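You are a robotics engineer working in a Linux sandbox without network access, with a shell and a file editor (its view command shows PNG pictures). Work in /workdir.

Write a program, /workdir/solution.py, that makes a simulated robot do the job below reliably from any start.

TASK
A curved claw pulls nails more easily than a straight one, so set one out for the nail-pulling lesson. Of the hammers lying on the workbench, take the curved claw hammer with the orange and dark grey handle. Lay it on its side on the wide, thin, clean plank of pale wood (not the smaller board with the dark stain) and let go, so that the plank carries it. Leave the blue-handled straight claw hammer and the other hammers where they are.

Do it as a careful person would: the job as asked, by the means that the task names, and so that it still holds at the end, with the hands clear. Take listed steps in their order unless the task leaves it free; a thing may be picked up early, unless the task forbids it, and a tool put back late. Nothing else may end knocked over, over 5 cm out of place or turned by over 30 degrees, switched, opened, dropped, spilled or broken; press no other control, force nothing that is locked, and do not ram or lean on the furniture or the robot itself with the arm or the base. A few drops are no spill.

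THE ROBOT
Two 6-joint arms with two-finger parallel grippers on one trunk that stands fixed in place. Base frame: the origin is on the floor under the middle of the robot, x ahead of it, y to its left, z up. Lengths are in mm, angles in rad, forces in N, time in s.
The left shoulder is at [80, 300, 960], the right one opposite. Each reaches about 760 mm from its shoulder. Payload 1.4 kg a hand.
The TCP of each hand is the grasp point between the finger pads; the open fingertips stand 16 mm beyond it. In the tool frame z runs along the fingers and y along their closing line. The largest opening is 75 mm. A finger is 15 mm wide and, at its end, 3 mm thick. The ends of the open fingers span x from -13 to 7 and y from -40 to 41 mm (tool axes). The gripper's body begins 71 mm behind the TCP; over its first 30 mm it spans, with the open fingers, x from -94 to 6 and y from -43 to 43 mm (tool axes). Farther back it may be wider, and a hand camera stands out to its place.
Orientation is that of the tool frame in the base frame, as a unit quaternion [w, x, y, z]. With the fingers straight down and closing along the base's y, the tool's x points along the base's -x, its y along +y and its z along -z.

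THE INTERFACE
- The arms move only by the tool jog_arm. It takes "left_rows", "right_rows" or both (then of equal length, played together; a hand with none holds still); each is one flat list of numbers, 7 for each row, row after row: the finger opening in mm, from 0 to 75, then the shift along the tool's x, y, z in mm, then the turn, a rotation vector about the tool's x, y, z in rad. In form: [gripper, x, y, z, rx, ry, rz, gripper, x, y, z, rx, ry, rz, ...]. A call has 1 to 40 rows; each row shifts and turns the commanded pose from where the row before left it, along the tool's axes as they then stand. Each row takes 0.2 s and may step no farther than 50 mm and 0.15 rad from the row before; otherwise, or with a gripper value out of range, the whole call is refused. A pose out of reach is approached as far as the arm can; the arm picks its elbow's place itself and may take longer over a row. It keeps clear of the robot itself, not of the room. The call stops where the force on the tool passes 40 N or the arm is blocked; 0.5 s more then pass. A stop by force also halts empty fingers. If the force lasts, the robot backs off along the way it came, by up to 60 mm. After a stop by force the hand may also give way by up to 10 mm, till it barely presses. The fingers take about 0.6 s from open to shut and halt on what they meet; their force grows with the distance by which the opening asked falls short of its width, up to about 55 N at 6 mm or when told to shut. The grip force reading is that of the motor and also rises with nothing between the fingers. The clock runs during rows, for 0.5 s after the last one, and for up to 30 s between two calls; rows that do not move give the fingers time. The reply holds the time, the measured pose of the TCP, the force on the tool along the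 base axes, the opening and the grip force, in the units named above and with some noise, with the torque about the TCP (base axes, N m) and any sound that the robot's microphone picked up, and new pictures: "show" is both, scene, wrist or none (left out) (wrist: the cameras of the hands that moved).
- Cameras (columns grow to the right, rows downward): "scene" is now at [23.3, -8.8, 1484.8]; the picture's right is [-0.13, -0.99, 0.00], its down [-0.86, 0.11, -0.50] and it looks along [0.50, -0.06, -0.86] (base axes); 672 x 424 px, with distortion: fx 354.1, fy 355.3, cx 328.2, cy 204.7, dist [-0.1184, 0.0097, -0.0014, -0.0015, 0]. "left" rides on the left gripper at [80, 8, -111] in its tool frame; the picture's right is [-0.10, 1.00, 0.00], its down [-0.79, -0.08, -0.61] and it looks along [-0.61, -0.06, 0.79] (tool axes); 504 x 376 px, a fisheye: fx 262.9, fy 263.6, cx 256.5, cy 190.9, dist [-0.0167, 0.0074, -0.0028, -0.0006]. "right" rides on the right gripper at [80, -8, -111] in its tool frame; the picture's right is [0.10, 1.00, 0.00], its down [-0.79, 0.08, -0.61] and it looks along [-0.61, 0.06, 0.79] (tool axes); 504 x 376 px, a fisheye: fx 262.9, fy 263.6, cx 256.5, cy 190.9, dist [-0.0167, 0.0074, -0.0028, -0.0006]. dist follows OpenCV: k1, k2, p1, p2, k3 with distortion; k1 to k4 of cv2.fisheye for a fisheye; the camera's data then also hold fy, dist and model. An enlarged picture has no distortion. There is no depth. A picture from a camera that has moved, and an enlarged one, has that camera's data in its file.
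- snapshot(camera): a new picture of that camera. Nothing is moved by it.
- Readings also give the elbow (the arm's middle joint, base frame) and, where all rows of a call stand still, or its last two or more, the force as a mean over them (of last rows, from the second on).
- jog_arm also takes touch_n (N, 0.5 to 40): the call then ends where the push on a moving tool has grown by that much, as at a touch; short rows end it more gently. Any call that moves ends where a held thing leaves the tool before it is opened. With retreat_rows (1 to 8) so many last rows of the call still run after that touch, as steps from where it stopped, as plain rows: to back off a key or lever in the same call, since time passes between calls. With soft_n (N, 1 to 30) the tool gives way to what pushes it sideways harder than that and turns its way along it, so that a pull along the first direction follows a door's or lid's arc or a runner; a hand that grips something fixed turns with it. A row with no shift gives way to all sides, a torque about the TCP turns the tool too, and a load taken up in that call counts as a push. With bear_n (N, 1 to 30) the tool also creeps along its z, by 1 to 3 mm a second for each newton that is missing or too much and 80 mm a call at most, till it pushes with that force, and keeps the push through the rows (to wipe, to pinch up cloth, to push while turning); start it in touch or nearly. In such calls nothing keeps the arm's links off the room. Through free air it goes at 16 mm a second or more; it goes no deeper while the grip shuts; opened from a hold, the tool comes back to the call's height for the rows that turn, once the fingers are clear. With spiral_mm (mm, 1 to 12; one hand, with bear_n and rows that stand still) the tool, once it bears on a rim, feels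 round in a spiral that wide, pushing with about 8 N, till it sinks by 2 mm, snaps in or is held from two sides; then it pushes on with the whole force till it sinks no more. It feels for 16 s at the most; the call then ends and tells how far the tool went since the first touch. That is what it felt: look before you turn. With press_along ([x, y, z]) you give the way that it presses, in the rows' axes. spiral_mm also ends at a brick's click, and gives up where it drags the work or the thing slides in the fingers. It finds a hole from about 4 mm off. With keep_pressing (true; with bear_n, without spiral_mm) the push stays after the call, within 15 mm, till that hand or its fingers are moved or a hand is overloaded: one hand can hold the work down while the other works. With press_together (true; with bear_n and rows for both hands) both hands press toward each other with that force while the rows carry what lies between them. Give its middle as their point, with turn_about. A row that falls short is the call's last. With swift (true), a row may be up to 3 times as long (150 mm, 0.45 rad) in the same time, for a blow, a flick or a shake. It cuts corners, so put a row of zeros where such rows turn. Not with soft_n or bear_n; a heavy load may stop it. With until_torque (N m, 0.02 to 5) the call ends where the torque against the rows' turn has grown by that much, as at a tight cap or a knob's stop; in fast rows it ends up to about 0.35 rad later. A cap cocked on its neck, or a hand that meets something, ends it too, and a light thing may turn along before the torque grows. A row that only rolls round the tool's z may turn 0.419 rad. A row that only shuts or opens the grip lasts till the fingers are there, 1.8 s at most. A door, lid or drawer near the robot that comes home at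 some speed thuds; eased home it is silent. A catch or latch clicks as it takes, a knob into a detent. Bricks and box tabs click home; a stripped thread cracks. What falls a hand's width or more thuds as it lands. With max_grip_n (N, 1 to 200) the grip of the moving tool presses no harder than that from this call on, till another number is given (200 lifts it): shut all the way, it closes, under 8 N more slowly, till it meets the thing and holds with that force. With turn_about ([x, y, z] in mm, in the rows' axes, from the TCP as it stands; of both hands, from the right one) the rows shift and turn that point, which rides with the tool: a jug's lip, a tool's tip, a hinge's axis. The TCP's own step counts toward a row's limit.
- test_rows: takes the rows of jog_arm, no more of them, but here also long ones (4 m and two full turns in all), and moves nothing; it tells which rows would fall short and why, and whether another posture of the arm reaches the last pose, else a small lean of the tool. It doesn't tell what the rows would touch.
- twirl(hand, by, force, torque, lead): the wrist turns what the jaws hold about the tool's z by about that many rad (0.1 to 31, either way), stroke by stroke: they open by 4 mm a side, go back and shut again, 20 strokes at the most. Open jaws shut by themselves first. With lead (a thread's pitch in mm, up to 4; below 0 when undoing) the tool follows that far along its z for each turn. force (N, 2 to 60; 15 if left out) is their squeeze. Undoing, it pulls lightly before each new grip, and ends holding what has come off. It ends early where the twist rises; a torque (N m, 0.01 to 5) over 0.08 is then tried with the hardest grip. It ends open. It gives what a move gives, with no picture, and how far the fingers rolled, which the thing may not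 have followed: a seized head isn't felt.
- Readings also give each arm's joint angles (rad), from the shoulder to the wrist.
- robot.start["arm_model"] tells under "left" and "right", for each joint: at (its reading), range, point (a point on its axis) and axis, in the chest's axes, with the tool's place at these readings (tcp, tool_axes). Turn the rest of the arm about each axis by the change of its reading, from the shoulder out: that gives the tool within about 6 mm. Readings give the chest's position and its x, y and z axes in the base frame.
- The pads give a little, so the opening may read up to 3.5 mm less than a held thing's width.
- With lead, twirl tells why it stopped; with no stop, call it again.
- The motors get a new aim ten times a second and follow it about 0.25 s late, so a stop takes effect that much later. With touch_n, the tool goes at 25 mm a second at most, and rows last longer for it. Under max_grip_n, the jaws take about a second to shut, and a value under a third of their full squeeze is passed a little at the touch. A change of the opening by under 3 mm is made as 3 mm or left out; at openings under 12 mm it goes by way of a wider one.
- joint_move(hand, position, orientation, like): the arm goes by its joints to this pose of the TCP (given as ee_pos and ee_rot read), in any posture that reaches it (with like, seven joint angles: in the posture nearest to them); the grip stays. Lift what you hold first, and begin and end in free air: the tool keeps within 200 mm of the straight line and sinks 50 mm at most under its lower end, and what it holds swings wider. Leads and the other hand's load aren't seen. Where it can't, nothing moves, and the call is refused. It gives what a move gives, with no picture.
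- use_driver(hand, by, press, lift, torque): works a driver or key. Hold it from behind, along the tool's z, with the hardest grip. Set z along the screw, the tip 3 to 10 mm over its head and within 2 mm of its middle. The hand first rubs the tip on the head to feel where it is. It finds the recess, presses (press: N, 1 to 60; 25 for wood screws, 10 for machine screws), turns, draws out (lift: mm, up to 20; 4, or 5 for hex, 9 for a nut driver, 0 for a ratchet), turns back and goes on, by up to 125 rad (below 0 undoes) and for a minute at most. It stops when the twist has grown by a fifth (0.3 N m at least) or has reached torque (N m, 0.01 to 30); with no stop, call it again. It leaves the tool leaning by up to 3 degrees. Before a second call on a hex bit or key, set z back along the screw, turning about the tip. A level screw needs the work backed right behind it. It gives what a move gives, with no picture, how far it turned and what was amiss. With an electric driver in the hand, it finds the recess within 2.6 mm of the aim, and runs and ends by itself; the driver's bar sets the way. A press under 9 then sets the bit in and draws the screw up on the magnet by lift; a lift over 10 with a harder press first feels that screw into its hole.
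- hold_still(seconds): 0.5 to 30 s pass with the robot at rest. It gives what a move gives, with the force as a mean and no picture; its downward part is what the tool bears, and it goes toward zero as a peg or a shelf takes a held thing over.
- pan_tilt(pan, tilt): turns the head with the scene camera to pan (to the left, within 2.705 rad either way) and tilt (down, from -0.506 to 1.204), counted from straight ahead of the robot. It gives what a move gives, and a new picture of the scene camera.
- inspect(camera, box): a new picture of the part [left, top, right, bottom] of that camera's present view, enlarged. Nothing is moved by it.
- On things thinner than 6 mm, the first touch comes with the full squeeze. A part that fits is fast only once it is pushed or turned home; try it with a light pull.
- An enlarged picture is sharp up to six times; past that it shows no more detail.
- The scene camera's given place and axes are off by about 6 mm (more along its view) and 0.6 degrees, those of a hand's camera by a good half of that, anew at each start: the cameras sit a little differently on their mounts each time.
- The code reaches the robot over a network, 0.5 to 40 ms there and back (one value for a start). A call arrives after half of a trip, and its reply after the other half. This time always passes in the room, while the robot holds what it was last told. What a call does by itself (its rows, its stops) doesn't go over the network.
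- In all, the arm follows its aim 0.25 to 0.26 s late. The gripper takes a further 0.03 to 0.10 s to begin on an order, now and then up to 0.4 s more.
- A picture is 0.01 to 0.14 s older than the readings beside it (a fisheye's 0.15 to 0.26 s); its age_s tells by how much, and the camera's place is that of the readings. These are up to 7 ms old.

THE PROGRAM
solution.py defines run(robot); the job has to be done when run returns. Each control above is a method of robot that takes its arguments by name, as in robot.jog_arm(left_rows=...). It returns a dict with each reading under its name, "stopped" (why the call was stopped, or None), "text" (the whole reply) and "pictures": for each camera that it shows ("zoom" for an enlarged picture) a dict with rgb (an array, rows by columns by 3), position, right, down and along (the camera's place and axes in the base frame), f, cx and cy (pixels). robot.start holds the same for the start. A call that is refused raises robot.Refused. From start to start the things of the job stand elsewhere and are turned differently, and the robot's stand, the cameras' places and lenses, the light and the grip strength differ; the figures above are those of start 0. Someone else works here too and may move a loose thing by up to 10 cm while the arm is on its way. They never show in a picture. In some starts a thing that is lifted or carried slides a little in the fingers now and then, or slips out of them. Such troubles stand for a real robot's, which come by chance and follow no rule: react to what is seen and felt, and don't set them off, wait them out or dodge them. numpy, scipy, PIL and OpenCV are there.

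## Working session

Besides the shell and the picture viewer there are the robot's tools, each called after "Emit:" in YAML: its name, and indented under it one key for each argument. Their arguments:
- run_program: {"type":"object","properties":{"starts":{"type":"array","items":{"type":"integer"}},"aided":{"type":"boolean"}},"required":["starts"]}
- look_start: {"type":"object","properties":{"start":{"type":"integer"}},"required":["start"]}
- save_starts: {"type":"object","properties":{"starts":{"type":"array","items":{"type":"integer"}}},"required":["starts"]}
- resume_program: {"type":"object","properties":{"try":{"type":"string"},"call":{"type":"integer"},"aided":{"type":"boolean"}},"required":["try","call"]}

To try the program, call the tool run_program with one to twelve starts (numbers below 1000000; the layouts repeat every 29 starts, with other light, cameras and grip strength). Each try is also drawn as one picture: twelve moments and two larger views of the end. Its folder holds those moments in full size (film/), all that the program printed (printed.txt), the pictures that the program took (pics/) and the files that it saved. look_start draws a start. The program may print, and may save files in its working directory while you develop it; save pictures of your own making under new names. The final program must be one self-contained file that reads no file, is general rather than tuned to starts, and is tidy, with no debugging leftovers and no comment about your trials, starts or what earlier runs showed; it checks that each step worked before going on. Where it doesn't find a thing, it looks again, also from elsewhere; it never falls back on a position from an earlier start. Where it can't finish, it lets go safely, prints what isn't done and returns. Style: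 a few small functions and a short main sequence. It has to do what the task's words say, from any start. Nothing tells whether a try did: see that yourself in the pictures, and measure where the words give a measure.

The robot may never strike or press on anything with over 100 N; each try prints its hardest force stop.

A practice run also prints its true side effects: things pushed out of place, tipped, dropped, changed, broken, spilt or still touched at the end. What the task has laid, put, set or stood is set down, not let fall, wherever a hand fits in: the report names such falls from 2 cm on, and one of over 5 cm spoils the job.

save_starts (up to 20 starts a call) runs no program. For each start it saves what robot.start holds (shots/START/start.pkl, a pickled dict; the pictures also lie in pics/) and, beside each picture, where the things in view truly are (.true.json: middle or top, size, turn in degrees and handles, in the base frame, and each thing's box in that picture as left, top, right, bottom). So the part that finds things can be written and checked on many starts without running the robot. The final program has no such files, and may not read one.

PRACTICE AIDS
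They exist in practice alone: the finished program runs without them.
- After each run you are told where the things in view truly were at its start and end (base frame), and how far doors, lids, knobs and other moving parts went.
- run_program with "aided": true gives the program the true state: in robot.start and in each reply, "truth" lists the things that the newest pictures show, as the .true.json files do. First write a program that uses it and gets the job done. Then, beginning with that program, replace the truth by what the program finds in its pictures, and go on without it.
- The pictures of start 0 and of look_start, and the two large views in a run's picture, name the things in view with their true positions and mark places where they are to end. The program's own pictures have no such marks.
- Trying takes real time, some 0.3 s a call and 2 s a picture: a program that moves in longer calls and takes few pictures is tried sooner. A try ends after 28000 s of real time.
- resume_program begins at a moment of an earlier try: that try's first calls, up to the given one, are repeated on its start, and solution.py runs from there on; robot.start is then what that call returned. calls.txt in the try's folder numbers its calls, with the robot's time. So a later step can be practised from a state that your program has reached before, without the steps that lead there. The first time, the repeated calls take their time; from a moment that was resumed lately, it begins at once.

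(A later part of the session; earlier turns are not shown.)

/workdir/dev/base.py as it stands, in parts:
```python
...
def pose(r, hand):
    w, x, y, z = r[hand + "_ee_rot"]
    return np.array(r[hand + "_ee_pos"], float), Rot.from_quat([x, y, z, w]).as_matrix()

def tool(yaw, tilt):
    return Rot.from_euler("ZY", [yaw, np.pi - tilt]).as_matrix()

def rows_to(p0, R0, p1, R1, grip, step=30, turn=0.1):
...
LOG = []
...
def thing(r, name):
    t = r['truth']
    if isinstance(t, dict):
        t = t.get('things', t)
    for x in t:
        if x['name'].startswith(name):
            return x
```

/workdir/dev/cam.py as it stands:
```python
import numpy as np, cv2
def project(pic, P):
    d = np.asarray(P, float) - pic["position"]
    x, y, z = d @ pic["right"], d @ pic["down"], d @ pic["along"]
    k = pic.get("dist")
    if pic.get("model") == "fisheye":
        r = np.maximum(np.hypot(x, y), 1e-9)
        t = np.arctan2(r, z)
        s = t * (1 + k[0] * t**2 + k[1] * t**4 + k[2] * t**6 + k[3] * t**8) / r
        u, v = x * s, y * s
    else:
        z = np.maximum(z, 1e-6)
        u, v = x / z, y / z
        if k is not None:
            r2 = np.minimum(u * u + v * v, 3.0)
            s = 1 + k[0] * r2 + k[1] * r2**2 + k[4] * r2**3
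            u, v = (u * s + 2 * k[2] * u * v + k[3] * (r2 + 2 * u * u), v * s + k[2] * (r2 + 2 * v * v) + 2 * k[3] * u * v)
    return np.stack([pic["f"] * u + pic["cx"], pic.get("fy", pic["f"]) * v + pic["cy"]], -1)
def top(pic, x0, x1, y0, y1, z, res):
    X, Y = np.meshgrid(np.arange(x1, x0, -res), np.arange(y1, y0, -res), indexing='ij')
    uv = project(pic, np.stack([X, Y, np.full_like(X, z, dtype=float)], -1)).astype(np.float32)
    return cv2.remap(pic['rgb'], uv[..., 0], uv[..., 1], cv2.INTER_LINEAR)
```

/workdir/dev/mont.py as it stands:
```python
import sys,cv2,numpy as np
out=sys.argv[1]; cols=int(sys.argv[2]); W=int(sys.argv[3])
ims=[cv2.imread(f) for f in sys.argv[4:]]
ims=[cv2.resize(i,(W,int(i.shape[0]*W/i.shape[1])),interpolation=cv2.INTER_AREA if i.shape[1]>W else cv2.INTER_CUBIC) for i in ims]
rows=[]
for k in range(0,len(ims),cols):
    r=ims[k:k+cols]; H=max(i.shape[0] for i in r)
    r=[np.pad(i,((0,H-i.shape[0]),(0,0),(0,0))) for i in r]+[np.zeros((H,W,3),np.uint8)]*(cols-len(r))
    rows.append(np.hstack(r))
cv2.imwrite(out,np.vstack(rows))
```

```bash
cd /workdir; sed 's/stopped in row \([0-9]*\).*tool got/STOP\1/' runs/005_start0/printed.txt | grep -v chest | cut -c1-220 | head -28; ls runs/005_start0/pics/*.png | xargs -n1 basename | tr '\n' ' '; P=runs/005_start0/pics; python3 dev/mont.py dev/m.jpg 3 504 $P/003_right.png $P/004_right.png $P/007_right.png $P/008_right.png $P/008_scene.png $P/021_right.png
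```

```text
up t 1.4 err [-1.1  0.1 -3.7] rot [-0.02  0.68  0.23] F [-0.3, -0.6, -2.4] M [0.08, -0.05, -0.02] w 75.0 0.1 None
over t 3.9 err [-0.3 -2.6  8.6] rot [ 0.07 -0.46 -0.22] F [-7.7, -3.6, -2.7] M [-0.01, 0.06, 0.1] w 75.0 0.1 None
near t 4.8 err [2.1 1.  5.1] rot [ 0.29 -0.68 -0.14] F [0.2, -0.3, 1.6] M [-0.02, 0.1, 0.0] w 75.0 0.1 None
touch t 7.8 p [ 577.8 -180.2  898.4] F [-1.5, 1.1, 0.3] M [-0.08, 0.0, -0.09] w 75.0 0.0 STOP13 ([667.0, -181.0, 894.0], -90.0, 90, [878.0, 910.0])
bear t 9.3 p [ 578.  -180.1  897.9] F [2.4, 0.7, 6.2] M [-0.17, 0.1, -0.12] w 75.0 0.0 None ([667.0, -181.0, 894.0], -90.0, 90, [878.0, 910.0])
back t 10.0 err [-0.1 -0.3 -2.9] rot [-0.25 -0.57 -0.33] F [-2.9, -0.5, 1.4] M [-0.09, -0.02, -0.1] w 75.0 0.1 None
shut t 11.6 p [ 577.6 -180.7  897.3] F [-10.4, -3.4, 0.1] M [0.05, -0.25, 0.18] w 28.1 54.3 None ([667.0, -180.0, 894.0], -90.0, 90, [878.0, 910.0])
lift t 13.3 err [-11.6  -2.  -45. ] rot [-0.83  5.81  0.32] F [0.1, -1.3, -8.7] M [-0.01, -0.26, 0.07] w 27.6 50.8 None
lifted t 13.3 p [ 556.  -182.7  902.3] F [0.1, -1.3, -8.7] M [-0.01, -0.26, 0.07] w 27.6 50.8 None ([644.0, -188.0, 896.0], -93.0, 89, [876.0, 915.0])
held t 16.7 p [ 555.5 -182.7  902.6] F [0.4, -0.3, -8.3] M [0.01, -0.23, 0.08] w 27.6 50.6 None ([644.0, -188.0, 896.0], -93.0, 89, [876.0, 916.0])
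touch t 18.2 p [ 555.2 -182.9  898.8] F [-1.3, -0.9, -0.7] M [0.2, -0.1, 0.12] w 27.6 51.0 STOP5 ([644.0, -188.0, 895.0], -93.0, 89, [877.0, 913.0])
bear t 19.7 p [ 554.8 -182.8  897.4] F [3.7, 0.8, 4.5] M [0.34, -0.05, 0.12] w 27.6 50.9 None ([644.0, -188.0, 894.0], -93.0, 90, [877.0, 911.0])
open t 21.1 p [ 556.9 -179.6  898.3] F [2.0, 1.3, 4.1] M [0.01, 0.13, 0.01] w 75.0 0.0 None ([644.0, -188.0, 894.0], -93.0, 90, [878.0, 910.0])
away t 22.2 err [ -0.4  -3.6 -14.8] rot [-0.83  0.99 -0.4 ] F [3.7, 0.9, -0.1] M [0.0, -0.02, -0.02] w 75.0 0.0 None
away t 22.2 p [ 546.5 -183.2  953.5] F [3.7, 0.9, -0.1] M [0.0, -0.02, -0.02] w 75.0 0.0 None ([644.0, -188.0, 894.0], -93.0, 90, [878.0, 910.0])
over t 22.9 err [-1.3  3.8 12.7] rot [ 0.18 -1.66  0.18] F [-6.2, -1.5, -1.7] M [0.04, -0.11, -0.02] w 75.0 0.1 None
near t 23.8 err [-0.2 -0.7  0.5] rot [-0.07  0.05 -0.15] F [-0.4, 1.0, 2.8] M [-0.05, 0.12, -0.03] w 75.0 0.1 None
touch t 26.5 p [ 577.2 -189.7  898.3] F [-4.6, -1.2, -1.6] M [0.02, -0.06, 0.0] w 75.0 0.0 STOP11 ([644.0, -188.0, 894.0], -93.0, 90, [878.0, 910.0])
bear t 28.0 p [ 578.2 -189.5  897.7] F [1.4, 1.7, 5.5] M [-0.15, 0.09, -0.11] w 75.0 0.1 None ([644.0, -188.0, 894.0], -93.0, 90, [878.0, 910.0])
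back t 28.7 err [-0.1  0.1 -2.9] rot [-0.18  0.15 -0.18] F [1.8, 0.7, 4.1] M [-0.11, 0.14, -0.07] w 75.0 0.1 None
shut t 30.0 p [ 578.4 -196.1  896.9] F [0.2, 0.3, 4.2] M [-0.07, 0.01, 0.13] w 26.2 55.1 None ([643.0, -200.0, 894.0], -92.0, 90, [878.0, 910.0])
lift t 31.7 err [-12.9  -0.6 -47. ] rot [-0.44  5.92  0.58] F [-1.2, -1.1, -9.5] M [-0.06, -0.34, -0.01] w 25.8 54.9 None
lifted t 31.7 p [ 555.5 -196.7  899.9] F [-1.2, -1.1, -9.5] M [-0.06, -0.34, -0.01] w 25.8 54.9 None ([619.0, -201.0, 895.0], -93.0, 89, [878.0, 911.0])
held t 35.2 p [ 554.  -197.   899.6] F [0.2, 0.2, -8.3] M [-0.08, -0.26, 0.01] w 25.8 54.8 None ([618.0, -201.0, 895.0], -93.0, 89, [878.0, 911.0])
touch t 36.5 p [ 553.5 -196.8  897.7] F [-1.3, -1.0, -0.9] M [-0.08, -0.07, 0.04] w 25.8 54.7 STOP4 ([618.0, -201.0, 895.0], -93.0, 90, [878.0, 911.0])
bear t 38.1 p [ 553.3 -196.9  897.1] F [3.6, 1.5, 4.9] M [-0.13, -0.07, -0.01] w 25.8 54.9 None ([618.0, -201.0, 895.0], -93.0, 90, [879.0, 911.0])
open t 39.4 p [ 556.5 -190.1  898.6] F [1.2, 1.7, 3.5] M [-0.08, 0.06, -0.03] w 74.9 0.2 None ([618.0, -201.0, 894.0], -93.0, 90, [878.0, 910.0])
away t 40.5 err [ -1.4  -4.9 -16.8] rot [-1.27  1.6  -0.19] F [2.0, -0.4, -2.7] M [0.03, -0.04, 0.04] w 75.0 0.0 None
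000_left.png 000_right.png 000_scene.png 003_right.png 004_right.png 008_right.png 009_right.png 009_scene.png 011_right.png 012_right.png 013_right.png 015_right.png 016_right.png 018_right.png 019_right.png 023_right.png 024_right.png 024_scene.png 026_right.png 027_right.png 028_right.png 030_right.png 031_right.png 033_right.png 034_right.png 038_right.png 039_right.png 039_scene.png 041_right.png 042_right.png 044_right.png 045_right.png 046_right.png [ WARN:0@0.026] global loadsave.cpp:275 findDecoder imread_('runs/005_start0/pics/007_right.png'): can't open/read file: check file path/integrity
[ WARN:0@0.034] global loadsave.cpp:275 findDecoder imread_('runs/005_start0/pics/008_scene.png'): can't open/read file: check file path/integrity
[ WARN:0@0.034] global loadsave.cpp:275 findDecoder imread_('runs/005_start0/pics/021_right.png'): can't open/read file: check file path/integrity
Traceback (most recent call last):
  File "/workdir/dev/mont.py", line 4, in <module>
    ims=[cv2.resize(i,(W,int(i.shape[0]*W/i.shape[1])),interpolation=cv2.INTER_AREA if i.shape[1]>W else cv2.INTER_CUBIC) for i in ims]
                             ^^^^^^^
AttributeError: 'NoneType' object has no attribute 'shape'
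```

View /workdir/dev/m.jpg

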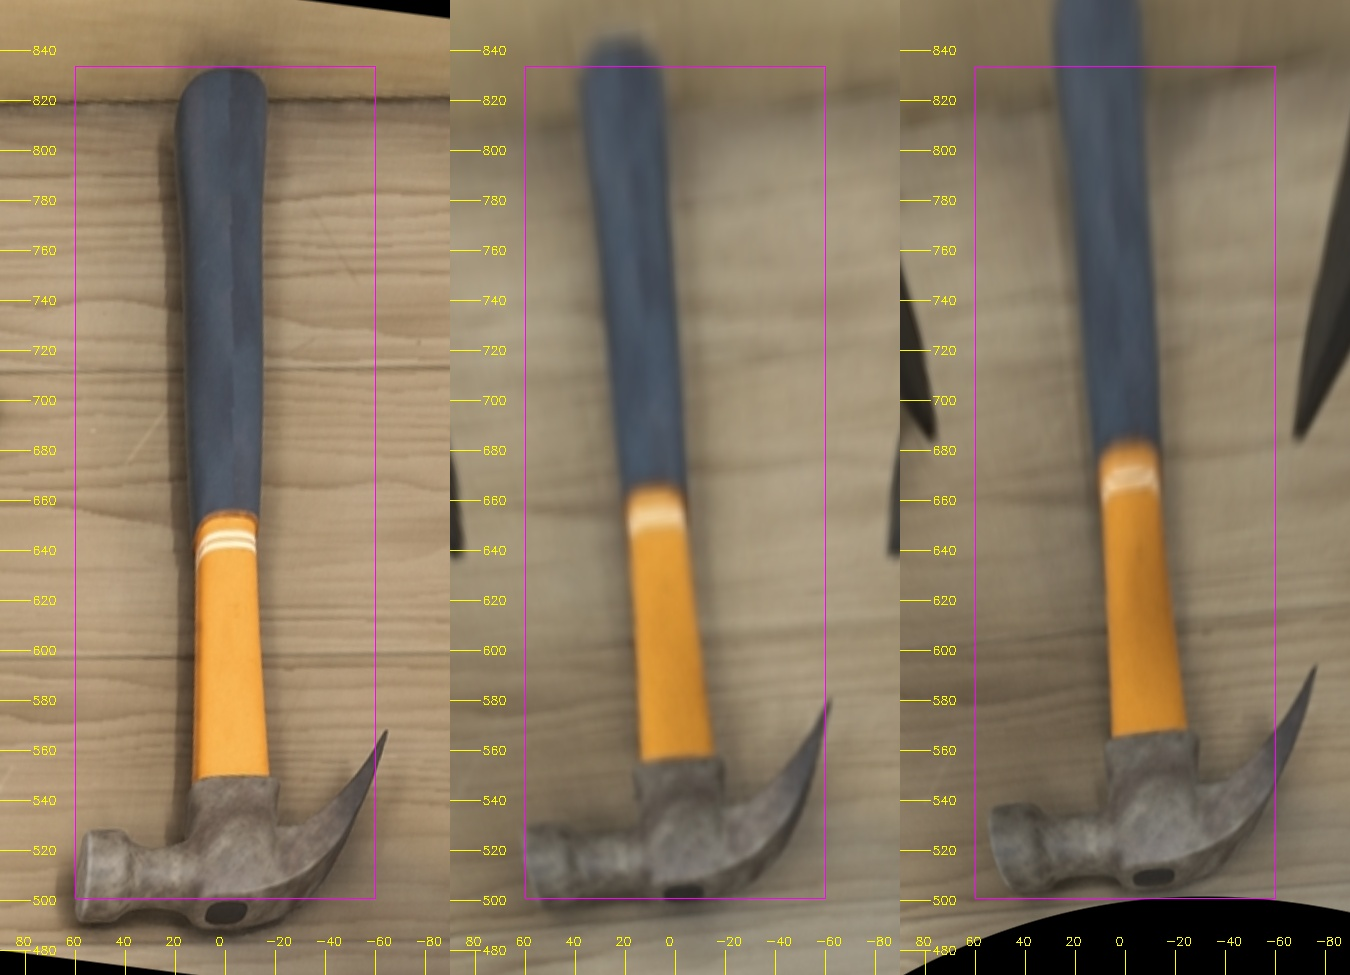

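```bash
cd /workdir; P=runs/005_start0/pics; python3 dev/mont.py dev/m.jpg 3 480 $P/003_right.png $P/004_right.png $P/008_right.png $P/009_scene.png $P/023_right.png $P/038_right.png
```

```text
(no output)
```

View /workdir/dev/m.jpg

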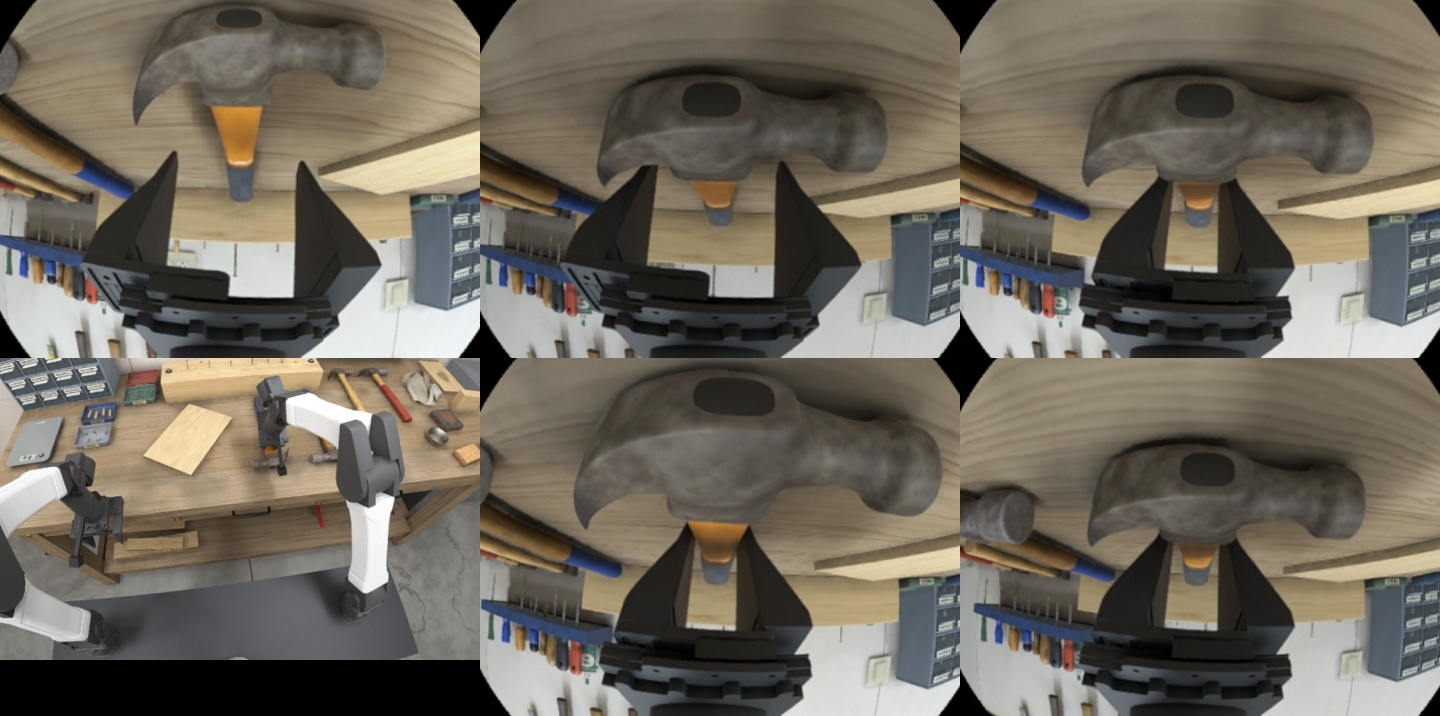

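```bash
cd /workdir; cat > dev/e3.py <<'E'
class Arm:
    def __init__(s, robot, hand):
        s.robot, s.hand = robot, hand
        s.r = robot.start
        s.aim = pose(s.r, hand); s.grip = 75; s.load = 0
    def jog(s, p, R, label='', step=20, **kw):
        s.r = s.robot.jog_arm(**{s.hand + '_rows': rows_to(*s.aim, np.array(p, float), R, s.grip, step, 0.07)}, **kw)
        s.aim = (np.array(p, float), R)
        q, Q = pose(s.r, s.hand)
        h = thing(s.r, 'orange')
        print(label, 'p', q, 'off', p - q, np.degrees(Rot.from_matrix(R @ Q.T).as_rotvec()), 'F', s.r[s.hand + '_force'], s.r[s.hand + '_moment'], 'w', s.r[s.hand + '_grip_width'], s.r['stopped'] or '', h and kw.get('show') and (h['centre'], h['yaw'], h['tilt'], h['foot_top_z']) or '')
        LOG.append((label, s.aim, s.load, {k: v for k, v in s.r.items() if k != 'pictures'}))
    def move(s, p, R, label='', n=2, **kw):
        for i in range(n):
            q, Q = pose(s.r, s.hand)
            s.jog(s.aim[0] + p - q, R @ Q.T @ s.aim[1], label, **(kw if i == n - 1 else {}))

def run(robot):
    a = Arm(robot, 'right')
    a.jog(a.aim[0] + [0, 0, 100], tool(0, 0.2), 'up')
    T = tool(0, 0.65)
    def pick(s, force):
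        h = thing(a.r, 'orange'); y = np.radians(h['yaw'] + 90)
        T = tool(y, 0.65)
        g = np.array(h['centre']) + (s - 166.5) * np.array([np.cos(y), np.sin(y), 0])
        a.grip = 60
        a.move(g + [0, 0, 45], T, 'near')
        a.jog(g + [0, 0, -12], T, 'touch')
        a.jog(g + [0, 0, 12], T, 'back')
        a.grip = 0
        a.jog(*a.aim, 'shut', max_grip_n=force, show='wrist')
        a.jog(*a.aim, 'shut')
        a.load = 1
        return g, T
    def put(g, T):
        a.load = 2
        a.move(g + [0, 0, 2], T, 'down', n=1)
        a.jog(g + [0, 0, 0], T, 'unload', show='wrist')
        a.grip = 60; a.load = 0
        a.jog(*a.aim, 'open', show='wrist')
        a.jog(g + [0, 0, 60], T, 'away', show='wrist')
    g, T = pick(75, 200)
    a.move(g + [-20, 0, 45], T, 'lift', n=3, show='wrist')
    for p, y in (((480, -181, 945), 0), ((480, -181, 945), -0.5), ((480, -181, 945), 0.9), ((480, -50, 950), 1.2), ((500, 100, 950), 0.75), ((450, 100, 950), 0.1), ((520, -181, 945), 0)):
        a.move(np.array(p, float), tool(y, 0.65), 'carry', show='wrist')
    put(np.array([520, -181, 897.]), tool(0, 0.65))
    for s in (65, 85, 105):
        g, T = pick(s, 14)
        a.move(g + [0, 0, 35], T, 'lift', n=3, show='wrist')
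        put(g + [0, 0, 3], T)
    pickle.dump(LOG, open('log.pkl', 'wb'))
E
cat dev/base.py dev/e3.py > solution.py
```

```text
(no output)
```

Emit:
run_program:
  starts: [0]
  aided: true

```text
start 0: the program ran to its end; ended at 83 s after 67 calls; force stops 0; side effects: none; picture: runs/006_start0/film.png
truly, at the start (base frame, mm): orange curved claw hammer middle [667.0, -181.0, 894.0], turned -90.0 degrees; thin plank middle [654.0, 64.0, 886.0], turned 146.0 degrees; blue straight claw hammer middle [656.0, -384.0, 895.0], turned -90.0 degrees; gripping tool drawer middle [629.0, 390.0, 746.0], slid to 0.0 (shut 0.0, open 360.0); measuring tool drawer middle [629.0, -110.0, 746.0], slid to 0.0 (shut 0.0, open 360.0); tack tray middle [710.0, 400.0, 891.0], turned -90.0 degrees; bench scale tare button middle [644.0, 575.0, 899.0], slid to -0.0 (shut 0.0, open 2.0)
truly, at the end (base frame, mm): orange curved claw hammer middle [602.0, -199.0, 894.0], turned -101.0 degrees; thin plank middle [654.0, 64.0, 886.0], turned 146.0 degrees; blue straight claw hammer middle [656.0, -384.0, 895.0], turned -90.0 degrees; measuring tool drawer middle [629.0, -110.0, 746.0], slid to 0.0 (shut 0.0, open 360.0); gripping tool drawer middle [629.0, 390.0, 746.0], slid to 0.0 (shut 0.0, open 360.0); started spike middle [920.0, -190.0, 991.0], turned -90.0 degrees; started dowel middle [920.0, -305.0, 977.0], turned -90.0 degrees; tack tray middle [710.0, 400.0, 891.0], turned -90.0 degrees; bench scale tare button middle [644.0, 575.0, 899.0], slid to -0.0 (shut 0.0, open 2.0)
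truly, parts that move: gripping tool drawer slides from 0 (shut) to 360 (open) mm: 0 at the start, 0 to 0 on the way, 0 at the end; measuring tool drawer slides from 0 (shut) to 360 (open) mm: 0 at the start, 0 to 0 on the way, 0 at the end; bench scale tare button slides from 0 (shut) to 2 (open) mm: -0 at the start, -0 to -0 on the way, -0 at the end
 939.0])
down p [ 524.9 -184.3  909.6] off [23.45  3.62 37.3 ] [ 2.02 -8.05 -0.42] F [-0.9, -1.1, -5.8] [0.04, 0.06, 0.04] w 27.4  
unload p [ 520.2 -185.5  902.3] off [ 2.61  0.6  -5.3 ] [ 0.05 -0.12 -0.14] F [-2.6, -0.5, 1.0] [0.01, 0.12, 0.02] w 27.2  ([602.0, -196.0, 894.0], -98.0, 90, [878.0, 910.0])
open p [ 521.1 -185.5  902.4] off [ 1.71  0.6  -5.4 ] [-0.02 -0.01  0.07] F [-1.6, 0.2, 1.2] [-0.03, 0.07, -0.02] w 60.2  ([602.0, -196.0, 894.0], -98.0, 90, [878.0, 910.0])
away p [ 522.  -185.3  948.4] off [0.81 0.4  8.6 ] [ 0.27 -0.96 -0.18] F [-1.1, -0.3, -1.9] [-0.01, -0.08, 0.01] w 60.2  ([602.0, -196.0, 894.0], -98.0, 90, [878.0, 910.0])
near p [ 538.7 -186.6  948.2] off [ 3.21 -0.44 -0.6 ] [ 0.28 -0.34 -0.67] F [-6.3, -1.2, -1.8] [-0.02, 0.04, 0.06] w 60.2  
near p [ 539.9 -187.5  939.4] off [ 4.41 -0.38 -1.  ] [ 0.34 -0.53 -0.66] F [-6.2, -1.2, -1.6] [-0.04, 0.08, 0.03] w 60.2  
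touch p [ 542.9 -186.3  897. ] off [ -1.8   -1.14 -15.  ] [0.21 0.78 0.16] F [0.3, 1.5, 6.6] [-0.22, 0.17, -0.1] w 60.2  
back p [ 538.2 -187.8  899.7] off [2.9  0.36 6.3 ] [ 0.65 -0.71 -0.02] F [1.8, 0.6, -1.4] [-0.02, -0.1, 0.01] w 60.2  
shut p [ 539.1 -188.5  900.6] off [2.   1.06 5.4 ] [ 0.62 -0.6   0.09] F [-0.8, -0.3, -0.6] [-0.01, -0.1, -0.02] w 27.0  ([602.0, -196.0, 894.0], -98.0, 90, [878.0, 910.0])
shut p [ 539.1 -188.5  900.6] off [2.   1.06 5.4 ] [ 0.62 -0.6   0.09] F [-0.6, -0.5, -0.4] [0.0, -0.11, 0.0] w 27.0  
lift p [ 526.5 -191.1  906.2] off [16.6   4.72 28.2 ] [ 1.53 -5.43 -0.13] F [1.8, 1.8, -5.7] [0.02, -0.03, -0.05] w 26.0  
lift p [ 535.4 -187.3  914.8] off [22.3   4.58 42.4 ] [ 1.8  -8.03 -0.45] F [4.2, 0.7, -7.1] [0.02, 0.04, 0.02] w 26.0  
lift p [ 540.9 -187.5  924.5] off [22.49  4.64 46.9 ] [ 1.92 -8.61 -0.35] F [-3.0, -0.9, -8.2] [0.04, -0.03, 0.02] w 26.0  ([600.0, -198.0, 934.0], -101.0, 105, [874.0, 993.0])
down p [ 547.8 -185.6  913.7] off [15.79  2.8  32.2 ] [ 1.69 -6.45 -0.61] F [6.1, 1.3, -3.1] [0.01, 0.11, 0.06] w 26.0  
unload p [ 540.  -188.8  901.4] off [ 1.1   1.36 -4.4 ] [ 0.23  0.05 -0.06] F [-5.7, -1.5, 1.2] [0.03, 0.03, 0.18] w 26.0  ([602.0, -199.0, 894.0], -101.0, 90, [878.0, 910.0])
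open p [ 540.7 -187.8  902. ] off [ 0.4   0.36 -5.  ] [ 0.18  0.27 -0.21] F [-1.0, 0.3, 0.9] [-0.04, 0.02, 0.01] w 60.0  ([602.0, -199.0, 894.0], -101.0, 90, [878.0, 910.0])
away p [ 540.2 -188.   947.9] off [0.9  0.56 9.1 ] [ 0.5  -0.84 -0.31] F [-1.6, -0.8, -2.4] [0.01, -0.11, 0.01] w 60.0  ([602.0, -199.0, 894.0], -101.0, 90, [878.0, 910.0])
```

```bash
cd /workdir; sed 's/  */ /g' runs/006_start0/printed.txt | grep -E '^(touch|back|shut|lift|carry|down|unload|open)' | cut -c1-190 | head -46
```

```text
touch p [ 578.3 -181.9 897.6] off [ -2.8 0.9 -15.6] [0.18 1.04 0.18] F [5.6, 2.8, 6.7] [-0.21, 0.14, -0.07] w 60.0 
back p [ 573.7 -183.4 901.5] off [1.8 2.4 4.5] [ 0.54 -0.41 0.18] F [-1.8, -0.3, -1.3] [-0.04, -0.08, -0.05] w 60.0 
shut p [ 573.6 -182.8 901.4] off [1.9 1.8 4.6] [ 0.76 -0.41 -0.83] F [-1.9, -0.7, -0.3] [0.02, -0.16, 0.22] w 28.3 ([667.0, -182.0, 894.0], -90.0, 90, [878.0, 910.0])
shut p [ 573.6 -182.8 901.4] off [1.9 1.8 4.6] [ 0.76 -0.41 -0.83] F [-1.0, -0.8, 0.1] [0.05, -0.14, 0.25] w 28.3 
lift p [ 548.3 -182.8 911.5] off [ 9.1 3.6 32.1] [ 1.09 -4.88 -0.5 ] F [8.8, 1.5, -5.6] [0.0, -0.3, 0.04] w 27.9 
lift p [ 545.9 -182.4 926.1] off [18.7 5. 45. ] [ 1.68 -8.04 -0.26] F [2.4, 0.1, -7.8] [0.02, -0.1, -0.02] w 27.9 
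lift p [ 552.3 -180.8 936.5] off [21.9 4.8 47.5] [ 2.08 -8.91 -0.23] F [2.0, 1.1, -6.9] [0.0, 0.06, 0.01] w 27.9 ([644.0, -185.0, 929.0], -93.0, 91, [910.0, 948.0])
carry p [ 479.9 -182.5 952.9] off [22. 6.3 39.6] [ 2.22 -8.59 -0.57] F [9.8, 1.2, -4.4] [-0.03, 0.16, 0.06] w 27.9 
carry p [ 480. -181.1 949.1] off [22. 6.4 35.5] [ 1.96 -8.03 -0.68] F [1.0, -0.8, -5.7] [-0.04, 0.12, 0.04] w 27.9 ([572.0, -185.0, 945.0], -92.0, 93, [922.0, 968.0])
carry p [ 482.7 -177.3 950.2] off [19.3 2.7 30.3] [ 0.61 -6.68 -1.49] F [-4.5, -3.4, -8.8] [0.05, 0.09, 0.06] w 27.9 
carry p [ 480.2 -178.7 947.4] off [19.1 0.4 27.9] [ 1.19 -6.33 -1.23] F [-1.6, 0.0, -6.1] [-0.02, 0.1, 0.01] w 27.9 ([561.0, -226.0, 947.0], -121.0, 94, [919.0, 974.0])
carry p [ 483.5 -188. 945.3] off [15.6 7.4 27.6] [ 2.97 -5.51 1.07] F [-8.4, 1.0, -8.4] [-0.09, -0.06, -0.08] w 27.9 
carry p [ 479.4 -183. 936.5] off [16.2 9.4 36.1] [ 2.42 -7.32 1.02] F [8.0, 0.4, -4.7] [-0.06, 0.1, -0.02] w 27.9 ([536.0, -113.0, 928.0], -41.0, 90, [910.0, 945.0])
carry p [481.6 -52.4 953.2] off [14.6 11.8 32.9] [ 3.99 -5.46 1.12] F [-10.2, -5.1, -9.3] [0.04, -0.09, 0.05] w 27.9 
carry p [480.6 -51.3 951.1] off [14. 13.1 31.8] [ 4.04 -5.32 0.88] F [1.2, -1.5, -6.2] [0.0, 0.02, 0.09] w 27.9 ([513.0, 31.0, 942.0], -24.0, 91, [924.0, 959.0])
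carry p [500.8 100.3 941. ] off [13.2 12.8 40.8] [ 5.06 -5.5 -0.29] F [-4.5, -4.2, -7.6] [0.04, -0.05, 0.06] w 27.9 
carry p [497.7 101. 930.1] off [15.5 11.8 60.7] [ 7.05 -7.24 -0.59] F [7.5, 8.3, -4.9] [-0.09, 0.0, 0.0] w 27.9 ([563.0, 163.0, 913.0], -49.0, 89, [892.0, 934.0])
carry p [454.2 105.1 975.3] off [11.3 6.7 35.4] [ 4.11 -5.83 -1.53] F [6.1, 6.6, -3.9] [-0.1, 0.12, 0.08] w 27.9 
carry p [445. 98.9 934. ] off [16.3 7.8 51.4] [ 6.01 -6.47 -1.6 ] F [11.0, 16.0, -3.0] [-0.11, 0.13, 0.01] w 27.9 ([536.0, 105.0, 924.0], -87.0, 92, [899.0, 949.0])
carry p [ 516.1 -178.7 953.1] off [20.2 5.5 43.3] [ 2.73 -8.69 -0.22] F [7.7, 2.8, -5.1] [-0.07, 0.1, -0.06] w 27.9 
carry p [ 518.4 -180.9 944.9] off [21.8 5.4 43.4] [ 2.4 -8.84 -0.38] F [6.3, 1.1, -4.4] [0.02, 0.13, 0.01] w 27.9 ([610.0, -184.0, 939.0], -92.0, 92, [919.0, 958.0])
down p [ 517.3 -182.4 911.9] off [24.5 6.8 30.5] [ 1.89 -7.47 -0.42] F [1.2, 0.9, -2.9] [-0.03, 0.18, 0.01] w 27.9 
unload p [ 513.7 -182.6 900.7] off [ 6.3 1.6 -3.7] [ 0.22 -0.77 -0.29] F [-10.0, -3.2, 0.9] [0.07, -0.23, 0.0] w 27.9 ([607.0, -188.0, 894.0], -93.0, 90, [878.0, 910.0])
open p [ 515.6 -182.6 898.3] off [ 4.4 1.6 -1.3] [ 0.25 -0.88 -0.04] F [-3.5, -1.5, 1.1] [-0.03, 0.1, 0.04] w 59.9 ([607.0, -188.0, 894.0], -93.0, 90, [878.0, 910.0])
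touch p [ 507.8 -183.3 897.2] off [ -2.16 0.61 -15.2 ] [0.23 0.82 0.33] F [0.1, 2.2, 10.1] [-0.19, 0.21, -0.2] w 59.9 
back p [ 503. -183.8 899.1] off [2.64 1.11 6.9 ] [ 0.62 -0.75 0.12] F [-4.4, -1.3, -2.1] [0.03, -0.07, -0.02] w 59.9 
shut p [ 504.3 -184. 901.8] off [1.34 1.31 4.2 ] [ 0.63 -0.53 0.12] F [1.4, 1.1, 0.1] [0.04, -0.02, 0.02] w 29.6 ([607.0, -188.0, 894.0], -93.0, 90, [878.0, 910.0])
shut p [ 504.3 -184. 901.8] off [1.34 1.31 4.2 ] [ 0.63 -0.53 0.12] F [0.2, 0.5, 0.9] [-0.01, -0.06, -0.02] w 29.6 
lift p [ 492. -185.6 904.9] off [14.98 4.22 28.3 ] [ 1.81 -5.03 -0.29] F [-2.1, -1.1, -6.9] [0.02, -0.14, 0.0] w 28.9 
lift p [ 497.2 -182.9 914.3] off [23.42 4.44 43. ] [ 2.23 -8.42 -0.81] F [-2.3, -0.6, -9.8] [0.05, -0.04, 0.09] w 28.7 
lift p [ 505.2 -182.1 928.6] off [23.86 3.85 43.4 ] [ 2.18 -8.81 -0.85] F [-1.2, -1.5, -8.5] [0.02, 0.08, 0.04] w 28.7 ([605.0, -191.0, 908.0], -96.0, 85, [878.0, 939.0])
down p [ 508.1 -181.9 914.2] off [21.4 3.06 28.2 ] [ 1.61 -7.13 -0.91] F [3.3, 2.1, -3.1] [-0.02, 0.06, 0.06] w 28.7 
unload p [ 502.5 -183.2 902.4] off [ 3.14 0.51 -5.4 ] [-0.05 -0.15 -0.36] F [-2.4, -1.7, 1.6] [0.02, 0.09, 0.1] w 28.7 ([604.0, -191.0, 894.0], -95.0, 90, [878.0, 910.0])
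open p [ 502.4 -183.4 901.4] off [ 3.24 0.71 -4.4 ] [ 0.02 -0.26 -0.21] F [-3.2, -1.3, 0.9] [-0.01, 0.1, 0.03] w 59.7 ([604.0, -192.0, 894.0], -95.0, 90, [878.0, 910.0])
touch p [ 524.4 -184.4 897. ] off [ -1.59 -0.5 -15. ] [0.35 0.85 0.19] F [-3.1, 0.3, 7.1] [-0.19, 0.05, -0.12] w 59.7 
back p [ 519.7 -186.1 900. ] off [3.11 1.2 6. ] [ 0.79 -0.73 0.12] F [-0.3, -0.1, -1.8] [0.0, -0.08, -0.07] w 59.7 
shut p [ 521.3 -185.3 902. ] off [1.51 0.4 4. ] [ 0.69 -0.51 0.08] F [2.2, 0.7, -0.3] [-0.06, 0.02, 0.01] w 27.9 ([604.0, -192.0, 894.0], -95.0, 90, [878.0, 910.0])
shut p [ 521.3 -185.3 902. ] off [1.51 0.4 4. ] [ 0.69 -0.51 0.08] F [1.7, 1.4, -0.4] [-0.07, 0.1, 0.01] w 27.9 
lift p [ 509. -187.3 904.9] off [15.32 2.81 28.1 ] [ 1.57 -4.87 -0.22] F [4.1, 0.8, -4.5] [0.02, -0.18, 0.04] w 27.4 
lift p [ 516.3 -185.8 914.5] off [21.83 3.71 42.6 ] [ 2.04 -7.92 -0.52] F [1.9, 1.0, -7.3] [0.07, -0.01, 0.01] w 27.4 
lift p [ 519.1 -185.4 923.7] off [25.54 4.21 47.9 ] [ 2.23 -9.39 -0.56] F [1.5, 0.4, -8.7] [0.02, 0.05, 0.04] w 27.4 ([600.0, -195.0, 917.0], -97.0, 92, [894.0, 939.0])
down p [ 524.9 -184.3 909.6] off [23.45 3.62 37.3 ] [ 2.02 -8.05 -0.42] F [-0.9, -1.1, -5.8] [0.04, 0.06, 0.04] w 27.4 
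unload p [ 520.2 -185.5 902.3] off [ 2.61 0.6 -5.3 ] [ 0.05 -0.12 -0.14] F [-2.6, -0.5, 1.0] [0.01, 0.12, 0.02] w 27.2 ([602.0, -196.0, 894.0], -98.0, 90, [878.0, 910.0])
open p [ 521.1 -185.5 902.4] off [ 1.71 0.6 -5.4 ] [-0.02 -0.01 0.07] F [-1.6, 0.2, 1.2] [-0.03, 0.07, -0.02] w 60.2 ([602.0, -196.0, 894.0], -98.0, 90, [878.0, 910.0])
touch p [ 542.9 -186.3 897. ] off [ -1.8 -1.14 -15. ] [0.21 0.78 0.16] F [0.3, 1.5, 6.6] [-0.22, 0.17, -0.1] w 60.2 
back p [ 538.2 -187.8 899.7] off [2.9 0.36 6.3 ] [ 0.65 -0.71 -0.02] F [1.8, 0.6, -1.4] [-0.02, -0.1, 0.01] w 60.2 
```

```bash
cd /workdir; cat > dev/fitk.py <<'E'
import pickle, sys, numpy as np
from scipy.spatial.transform import Rotation as Rot
from scipy.optimize import least_squares
np.set_printoptions(precision=3, suppress=True, linewidth=200)
M = pickle.load(open('shots/0/start.pkl','rb'))['arm_model']['right']
idx=[0,1,3,4,5,6]
def fk(q):
    R=np.eye(3); t=np.zeros(3); ax=[]; pt=[]
    for j,i in enumerate(idx):
        a=np.array(M['axis'][i]); a/=np.linalg.norm(a); p=np.array(M['point'][i])
        ax.append(R@a); pt.append(R@p+t)
        Q=Rot.from_rotvec(a*(q[j]-M['at'][i])).as_matrix()
        t=t+R@(p-Q@p); R=R@Q
    return R@M['tcp']+t+[0,0,960], R@np.array(M['tool_axes']).T, np.array(ax), np.array(pt)+[0,0,960]
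L=pickle.load(open('runs/006_start0/log.pkl','rb'))
for lab,aim,load,r in L:
    if lab not in('carry','near','away','up') and not (lab=='lift' and r['right_ee_pos'][2]>920): continue
    q=np.array(r['right_joint angles'])[idx]
    def res(x):
        p,R,_,_=fk(x); return np.r_[p-aim[0],200*Rot.from_matrix(R@aim[1].T).as_rotvec()]
    qa=least_squares(res,q).x
    p,R,ax,pt=fk(q)
    tau=np.cross(ax,p-pt)[:,2]/1000
    print(lab,'dq',qa-q,'arm',tau, 'fkerr',np.round(p-r['right_ee_pos'],1))
E
python3 dev/fitk.py
```

```text
up dq [-0.    -0.01  -0.005 -0.     0.002  0.003] arm [ 0.    -0.226 -0.253 -0.001 -0.     0.   ] fkerr [-0.2 -0.3 -0.1]
near dq [ 0.002  0.013 -0.01  -0.006  0.001  0.005] arm [ 0.    -0.506 -0.361 -0.109  0.014 -0.   ] fkerr [0.1 0.5 0.4]
near dq [ 0.004  0.011 -0.007 -0.005  0.001  0.006] arm [ 0.    -0.51  -0.359 -0.108  0.014 -0.   ] fkerr [0.  0.1 0.7]
lift dq [ 0.004 -0.062 -0.02  -0.062  0.012  0.002] arm [ 0.    -0.48  -0.344 -0.094  0.014 -0.   ] fkerr [0.4 0.  0.4]
lift dq [ 0.001 -0.055 -0.029 -0.075  0.008 -0.001] arm [ 0.    -0.486 -0.354 -0.104  0.015 -0.   ] fkerr [ 0.1 -0.6  0.4]
carry dq [ 0.003 -0.046 -0.026 -0.081  0.018  0.004] arm [ 0.    -0.416 -0.355 -0.107  0.017 -0.   ] fkerr [ 0.1  0.4 -0. ]
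carry dq [ 0.005 -0.036 -0.025 -0.081  0.02   0.005] arm [ 0.    -0.416 -0.355 -0.108  0.017  0.   ] fkerr [-0.  -0.1  0.3]
carry dq [ 0.004 -0.021 -0.048 -0.037  0.048  0.01 ] arm [ 0.    -0.416 -0.324 -0.074  0.054 -0.001] fkerr [-0.1  0.3 -0.4]
carry dq [-0.008 -0.028 -0.034 -0.047  0.027  0.002] arm [ 0.    -0.414 -0.321 -0.071  0.049 -0.   ] fkerr [-0.3  0.3 -0.6]
carry dq [-0.004 -0.029 -0.03  -0.044 -0.044 -0.001] arm [ 0.    -0.415 -0.317 -0.067 -0.05   0.005] fkerr [ 0.1  0.4 -0.3]
carry dq [ 0.005 -0.054 -0.022 -0.058 -0.026 -0.   ] arm [ 0.    -0.413 -0.325 -0.077 -0.042  0.002] fkerr [-0.3  0.2 -0.5]
carry dq [-0.    -0.025 -0.045 -0.044 -0.03  -0.005] arm [ 0.    -0.466 -0.339 -0.087 -0.039 -0.001] fkerr [-0.3 -0.3 -0.5]
carry dq [ 0.002 -0.027 -0.038 -0.051 -0.027  0.001] arm [ 0.    -0.466 -0.335 -0.083 -0.04  -0.   ] fkerr [-0.5  0.1 -0.6]
carry dq [ 0.002 -0.016 -0.073 -0.04   0.008  0.005] arm [ 0.    -0.576 -0.345 -0.104  0.006 -0.003] fkerr [0.3 0.3 0.8]
carry dq [-0.004 -0.084 -0.005 -0.088 -0.001  0.009] arm [ 0.    -0.574 -0.345 -0.1    0.001 -0.   ] fkerr [-0.1  0.2 -0.4]
carry dq [ 0.003 -0.036 -0.023 -0.058  0.045  0.004] arm [ 0.    -0.542 -0.32  -0.085  0.052 -0.002] fkerr [-0.2 -0.1 -0.1]
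carry dq [-0.005 -0.066 -0.027 -0.057  0.029  0.009] arm [ 0.    -0.532 -0.321 -0.072  0.045 -0.002] fkerr [ 0.4 -0.3  0.3]
carry dq [-0.002 -0.059 -0.015 -0.084 -0.001  0.004] arm [ 0.    -0.452 -0.352 -0.102  0.01   0.002] fkerr [0.2 0.1 0.2]
carry dq [ 0.    -0.054 -0.02  -0.085  0.007  0.003] arm [ 0.    -0.453 -0.356 -0.107  0.013  0.   ] fkerr [ 0.2 -0.   0.5]
away dq [ 0.002 -0.009 -0.014  0.013  0.002  0.004] arm [ 0.    -0.454 -0.354 -0.104  0.015 -0.   ] fkerr [0.1 0.4 0.1]
near dq [ 0.007 -0.014  0.005 -0.004  0.01   0.01 ] arm [ 0.    -0.442 -0.352 -0.104  0.018  0.   ] fkerr [-0.  -0.  -0.7]
near dq [ 0.004 -0.012 -0.001 -0.001  0.005  0.005] arm [ 0.    -0.439 -0.351 -0.104  0.02  -0.   ] fkerr [-0.4  0.5 -0.7]
lift dq [-0.001 -0.051 -0.029 -0.077  0.017  0.005] arm [ 0.    -0.44  -0.348 -0.103  0.018 -0.   ] fkerr [-0.  -0.4  0. ]
away dq [-0.001 -0.013 -0.004  0.002  0.004  0.001] arm [ 0.    -0.44  -0.351 -0.101  0.019 -0.   ] fkerr [0.1 0.4 0.4]
near dq [-0.003  0.007 -0.006 -0.011  0.005  0.007] arm [ 0.    -0.453 -0.354 -0.105  0.02   0.   ] fkerr [-0.2  0.2 -0.7]
near dq [-0.002  0.012 -0.004 -0.003  0.003  0.005] arm [ 0.    -0.459 -0.356 -0.107  0.02   0.   ] fkerr [-0.2  0.3  0.2]
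lift dq [-0.003 -0.057 -0.033 -0.079  0.013 -0.001] arm [ 0.    -0.453 -0.344 -0.098  0.02  -0.   ] fkerr [-0.1  0.2 -0.2]
away dq [ 0.    -0.014 -0.007  0.005  0.003  0.003] arm [ 0.    -0.456 -0.35  -0.1    0.02  -0.   ] fkerr [-0.   0.5  0.3]
near dq [-0.002  0.008 -0.007 -0.005  0.002  0.009] arm [ 0.    -0.471 -0.355 -0.105  0.022  0.   ] fkerr [ 0.2 -0.2  0.1]
near dq [-0.004  0.011 -0.008 -0.009  0.002  0.009] arm [ 0.    -0.472 -0.352 -0.102  0.022 -0.   ] fkerr [0.3 0.4 0.6]
lift dq [ 0.001 -0.054 -0.034 -0.064  0.013  0.001] arm [ 0.    -0.473 -0.348 -0.1    0.022 -0.   ] fkerr [ 0.3 -0.1  0.2]
away dq [ 0.    -0.012 -0.009  0.008 -0.001  0.006] arm [ 0.    -0.473 -0.35  -0.099  0.023 -0.   ] fkerr [ 0.4 -0.3  1. ]
```

```bash
cd /workdir; python3 - <<'E'
import sys; sys.path.insert(0,'dev')
from cam import *
import pickle
rows=[]
for i in (1,11,14,8):
    pic=pickle.load(open(f'shots/{i}/start.pkl','rb'))['pictures']['scene']
    im=top(pic,250,1000,-600,600,880,3)
    f=cv2.GaussianBlur(im.astype(np.float32),(0,0),1)+2
    L=np.log(f)
    ref=np.median(L[80:180,120:280].reshape(-1,3),0)
    D=L-ref
    def g(a,s): return cv2.applyColorMap(np.clip(128+a*128/s,0,255).astype(np.uint8),cv2.COLORMAP_JET)
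    rows.append(np.hstack([im[:,:,::-1],g(D[...,:2].mean(-1),0.6),g(D[...,0]-D[...,1],0.15),g(D[...,1]-D[...,2],0.3)]))
    print(i,np.exp(ref))
cv2.imwrite('dev/m.jpg',np.vstack(rows))
E
```

```text
1 [151.52571 133.25484 105.91619]
11 [165.23874 129.27554  95.32298]
14 [197.0383  181.89034 152.05763]
8 [150.47849  132.59363  103.165695]
```

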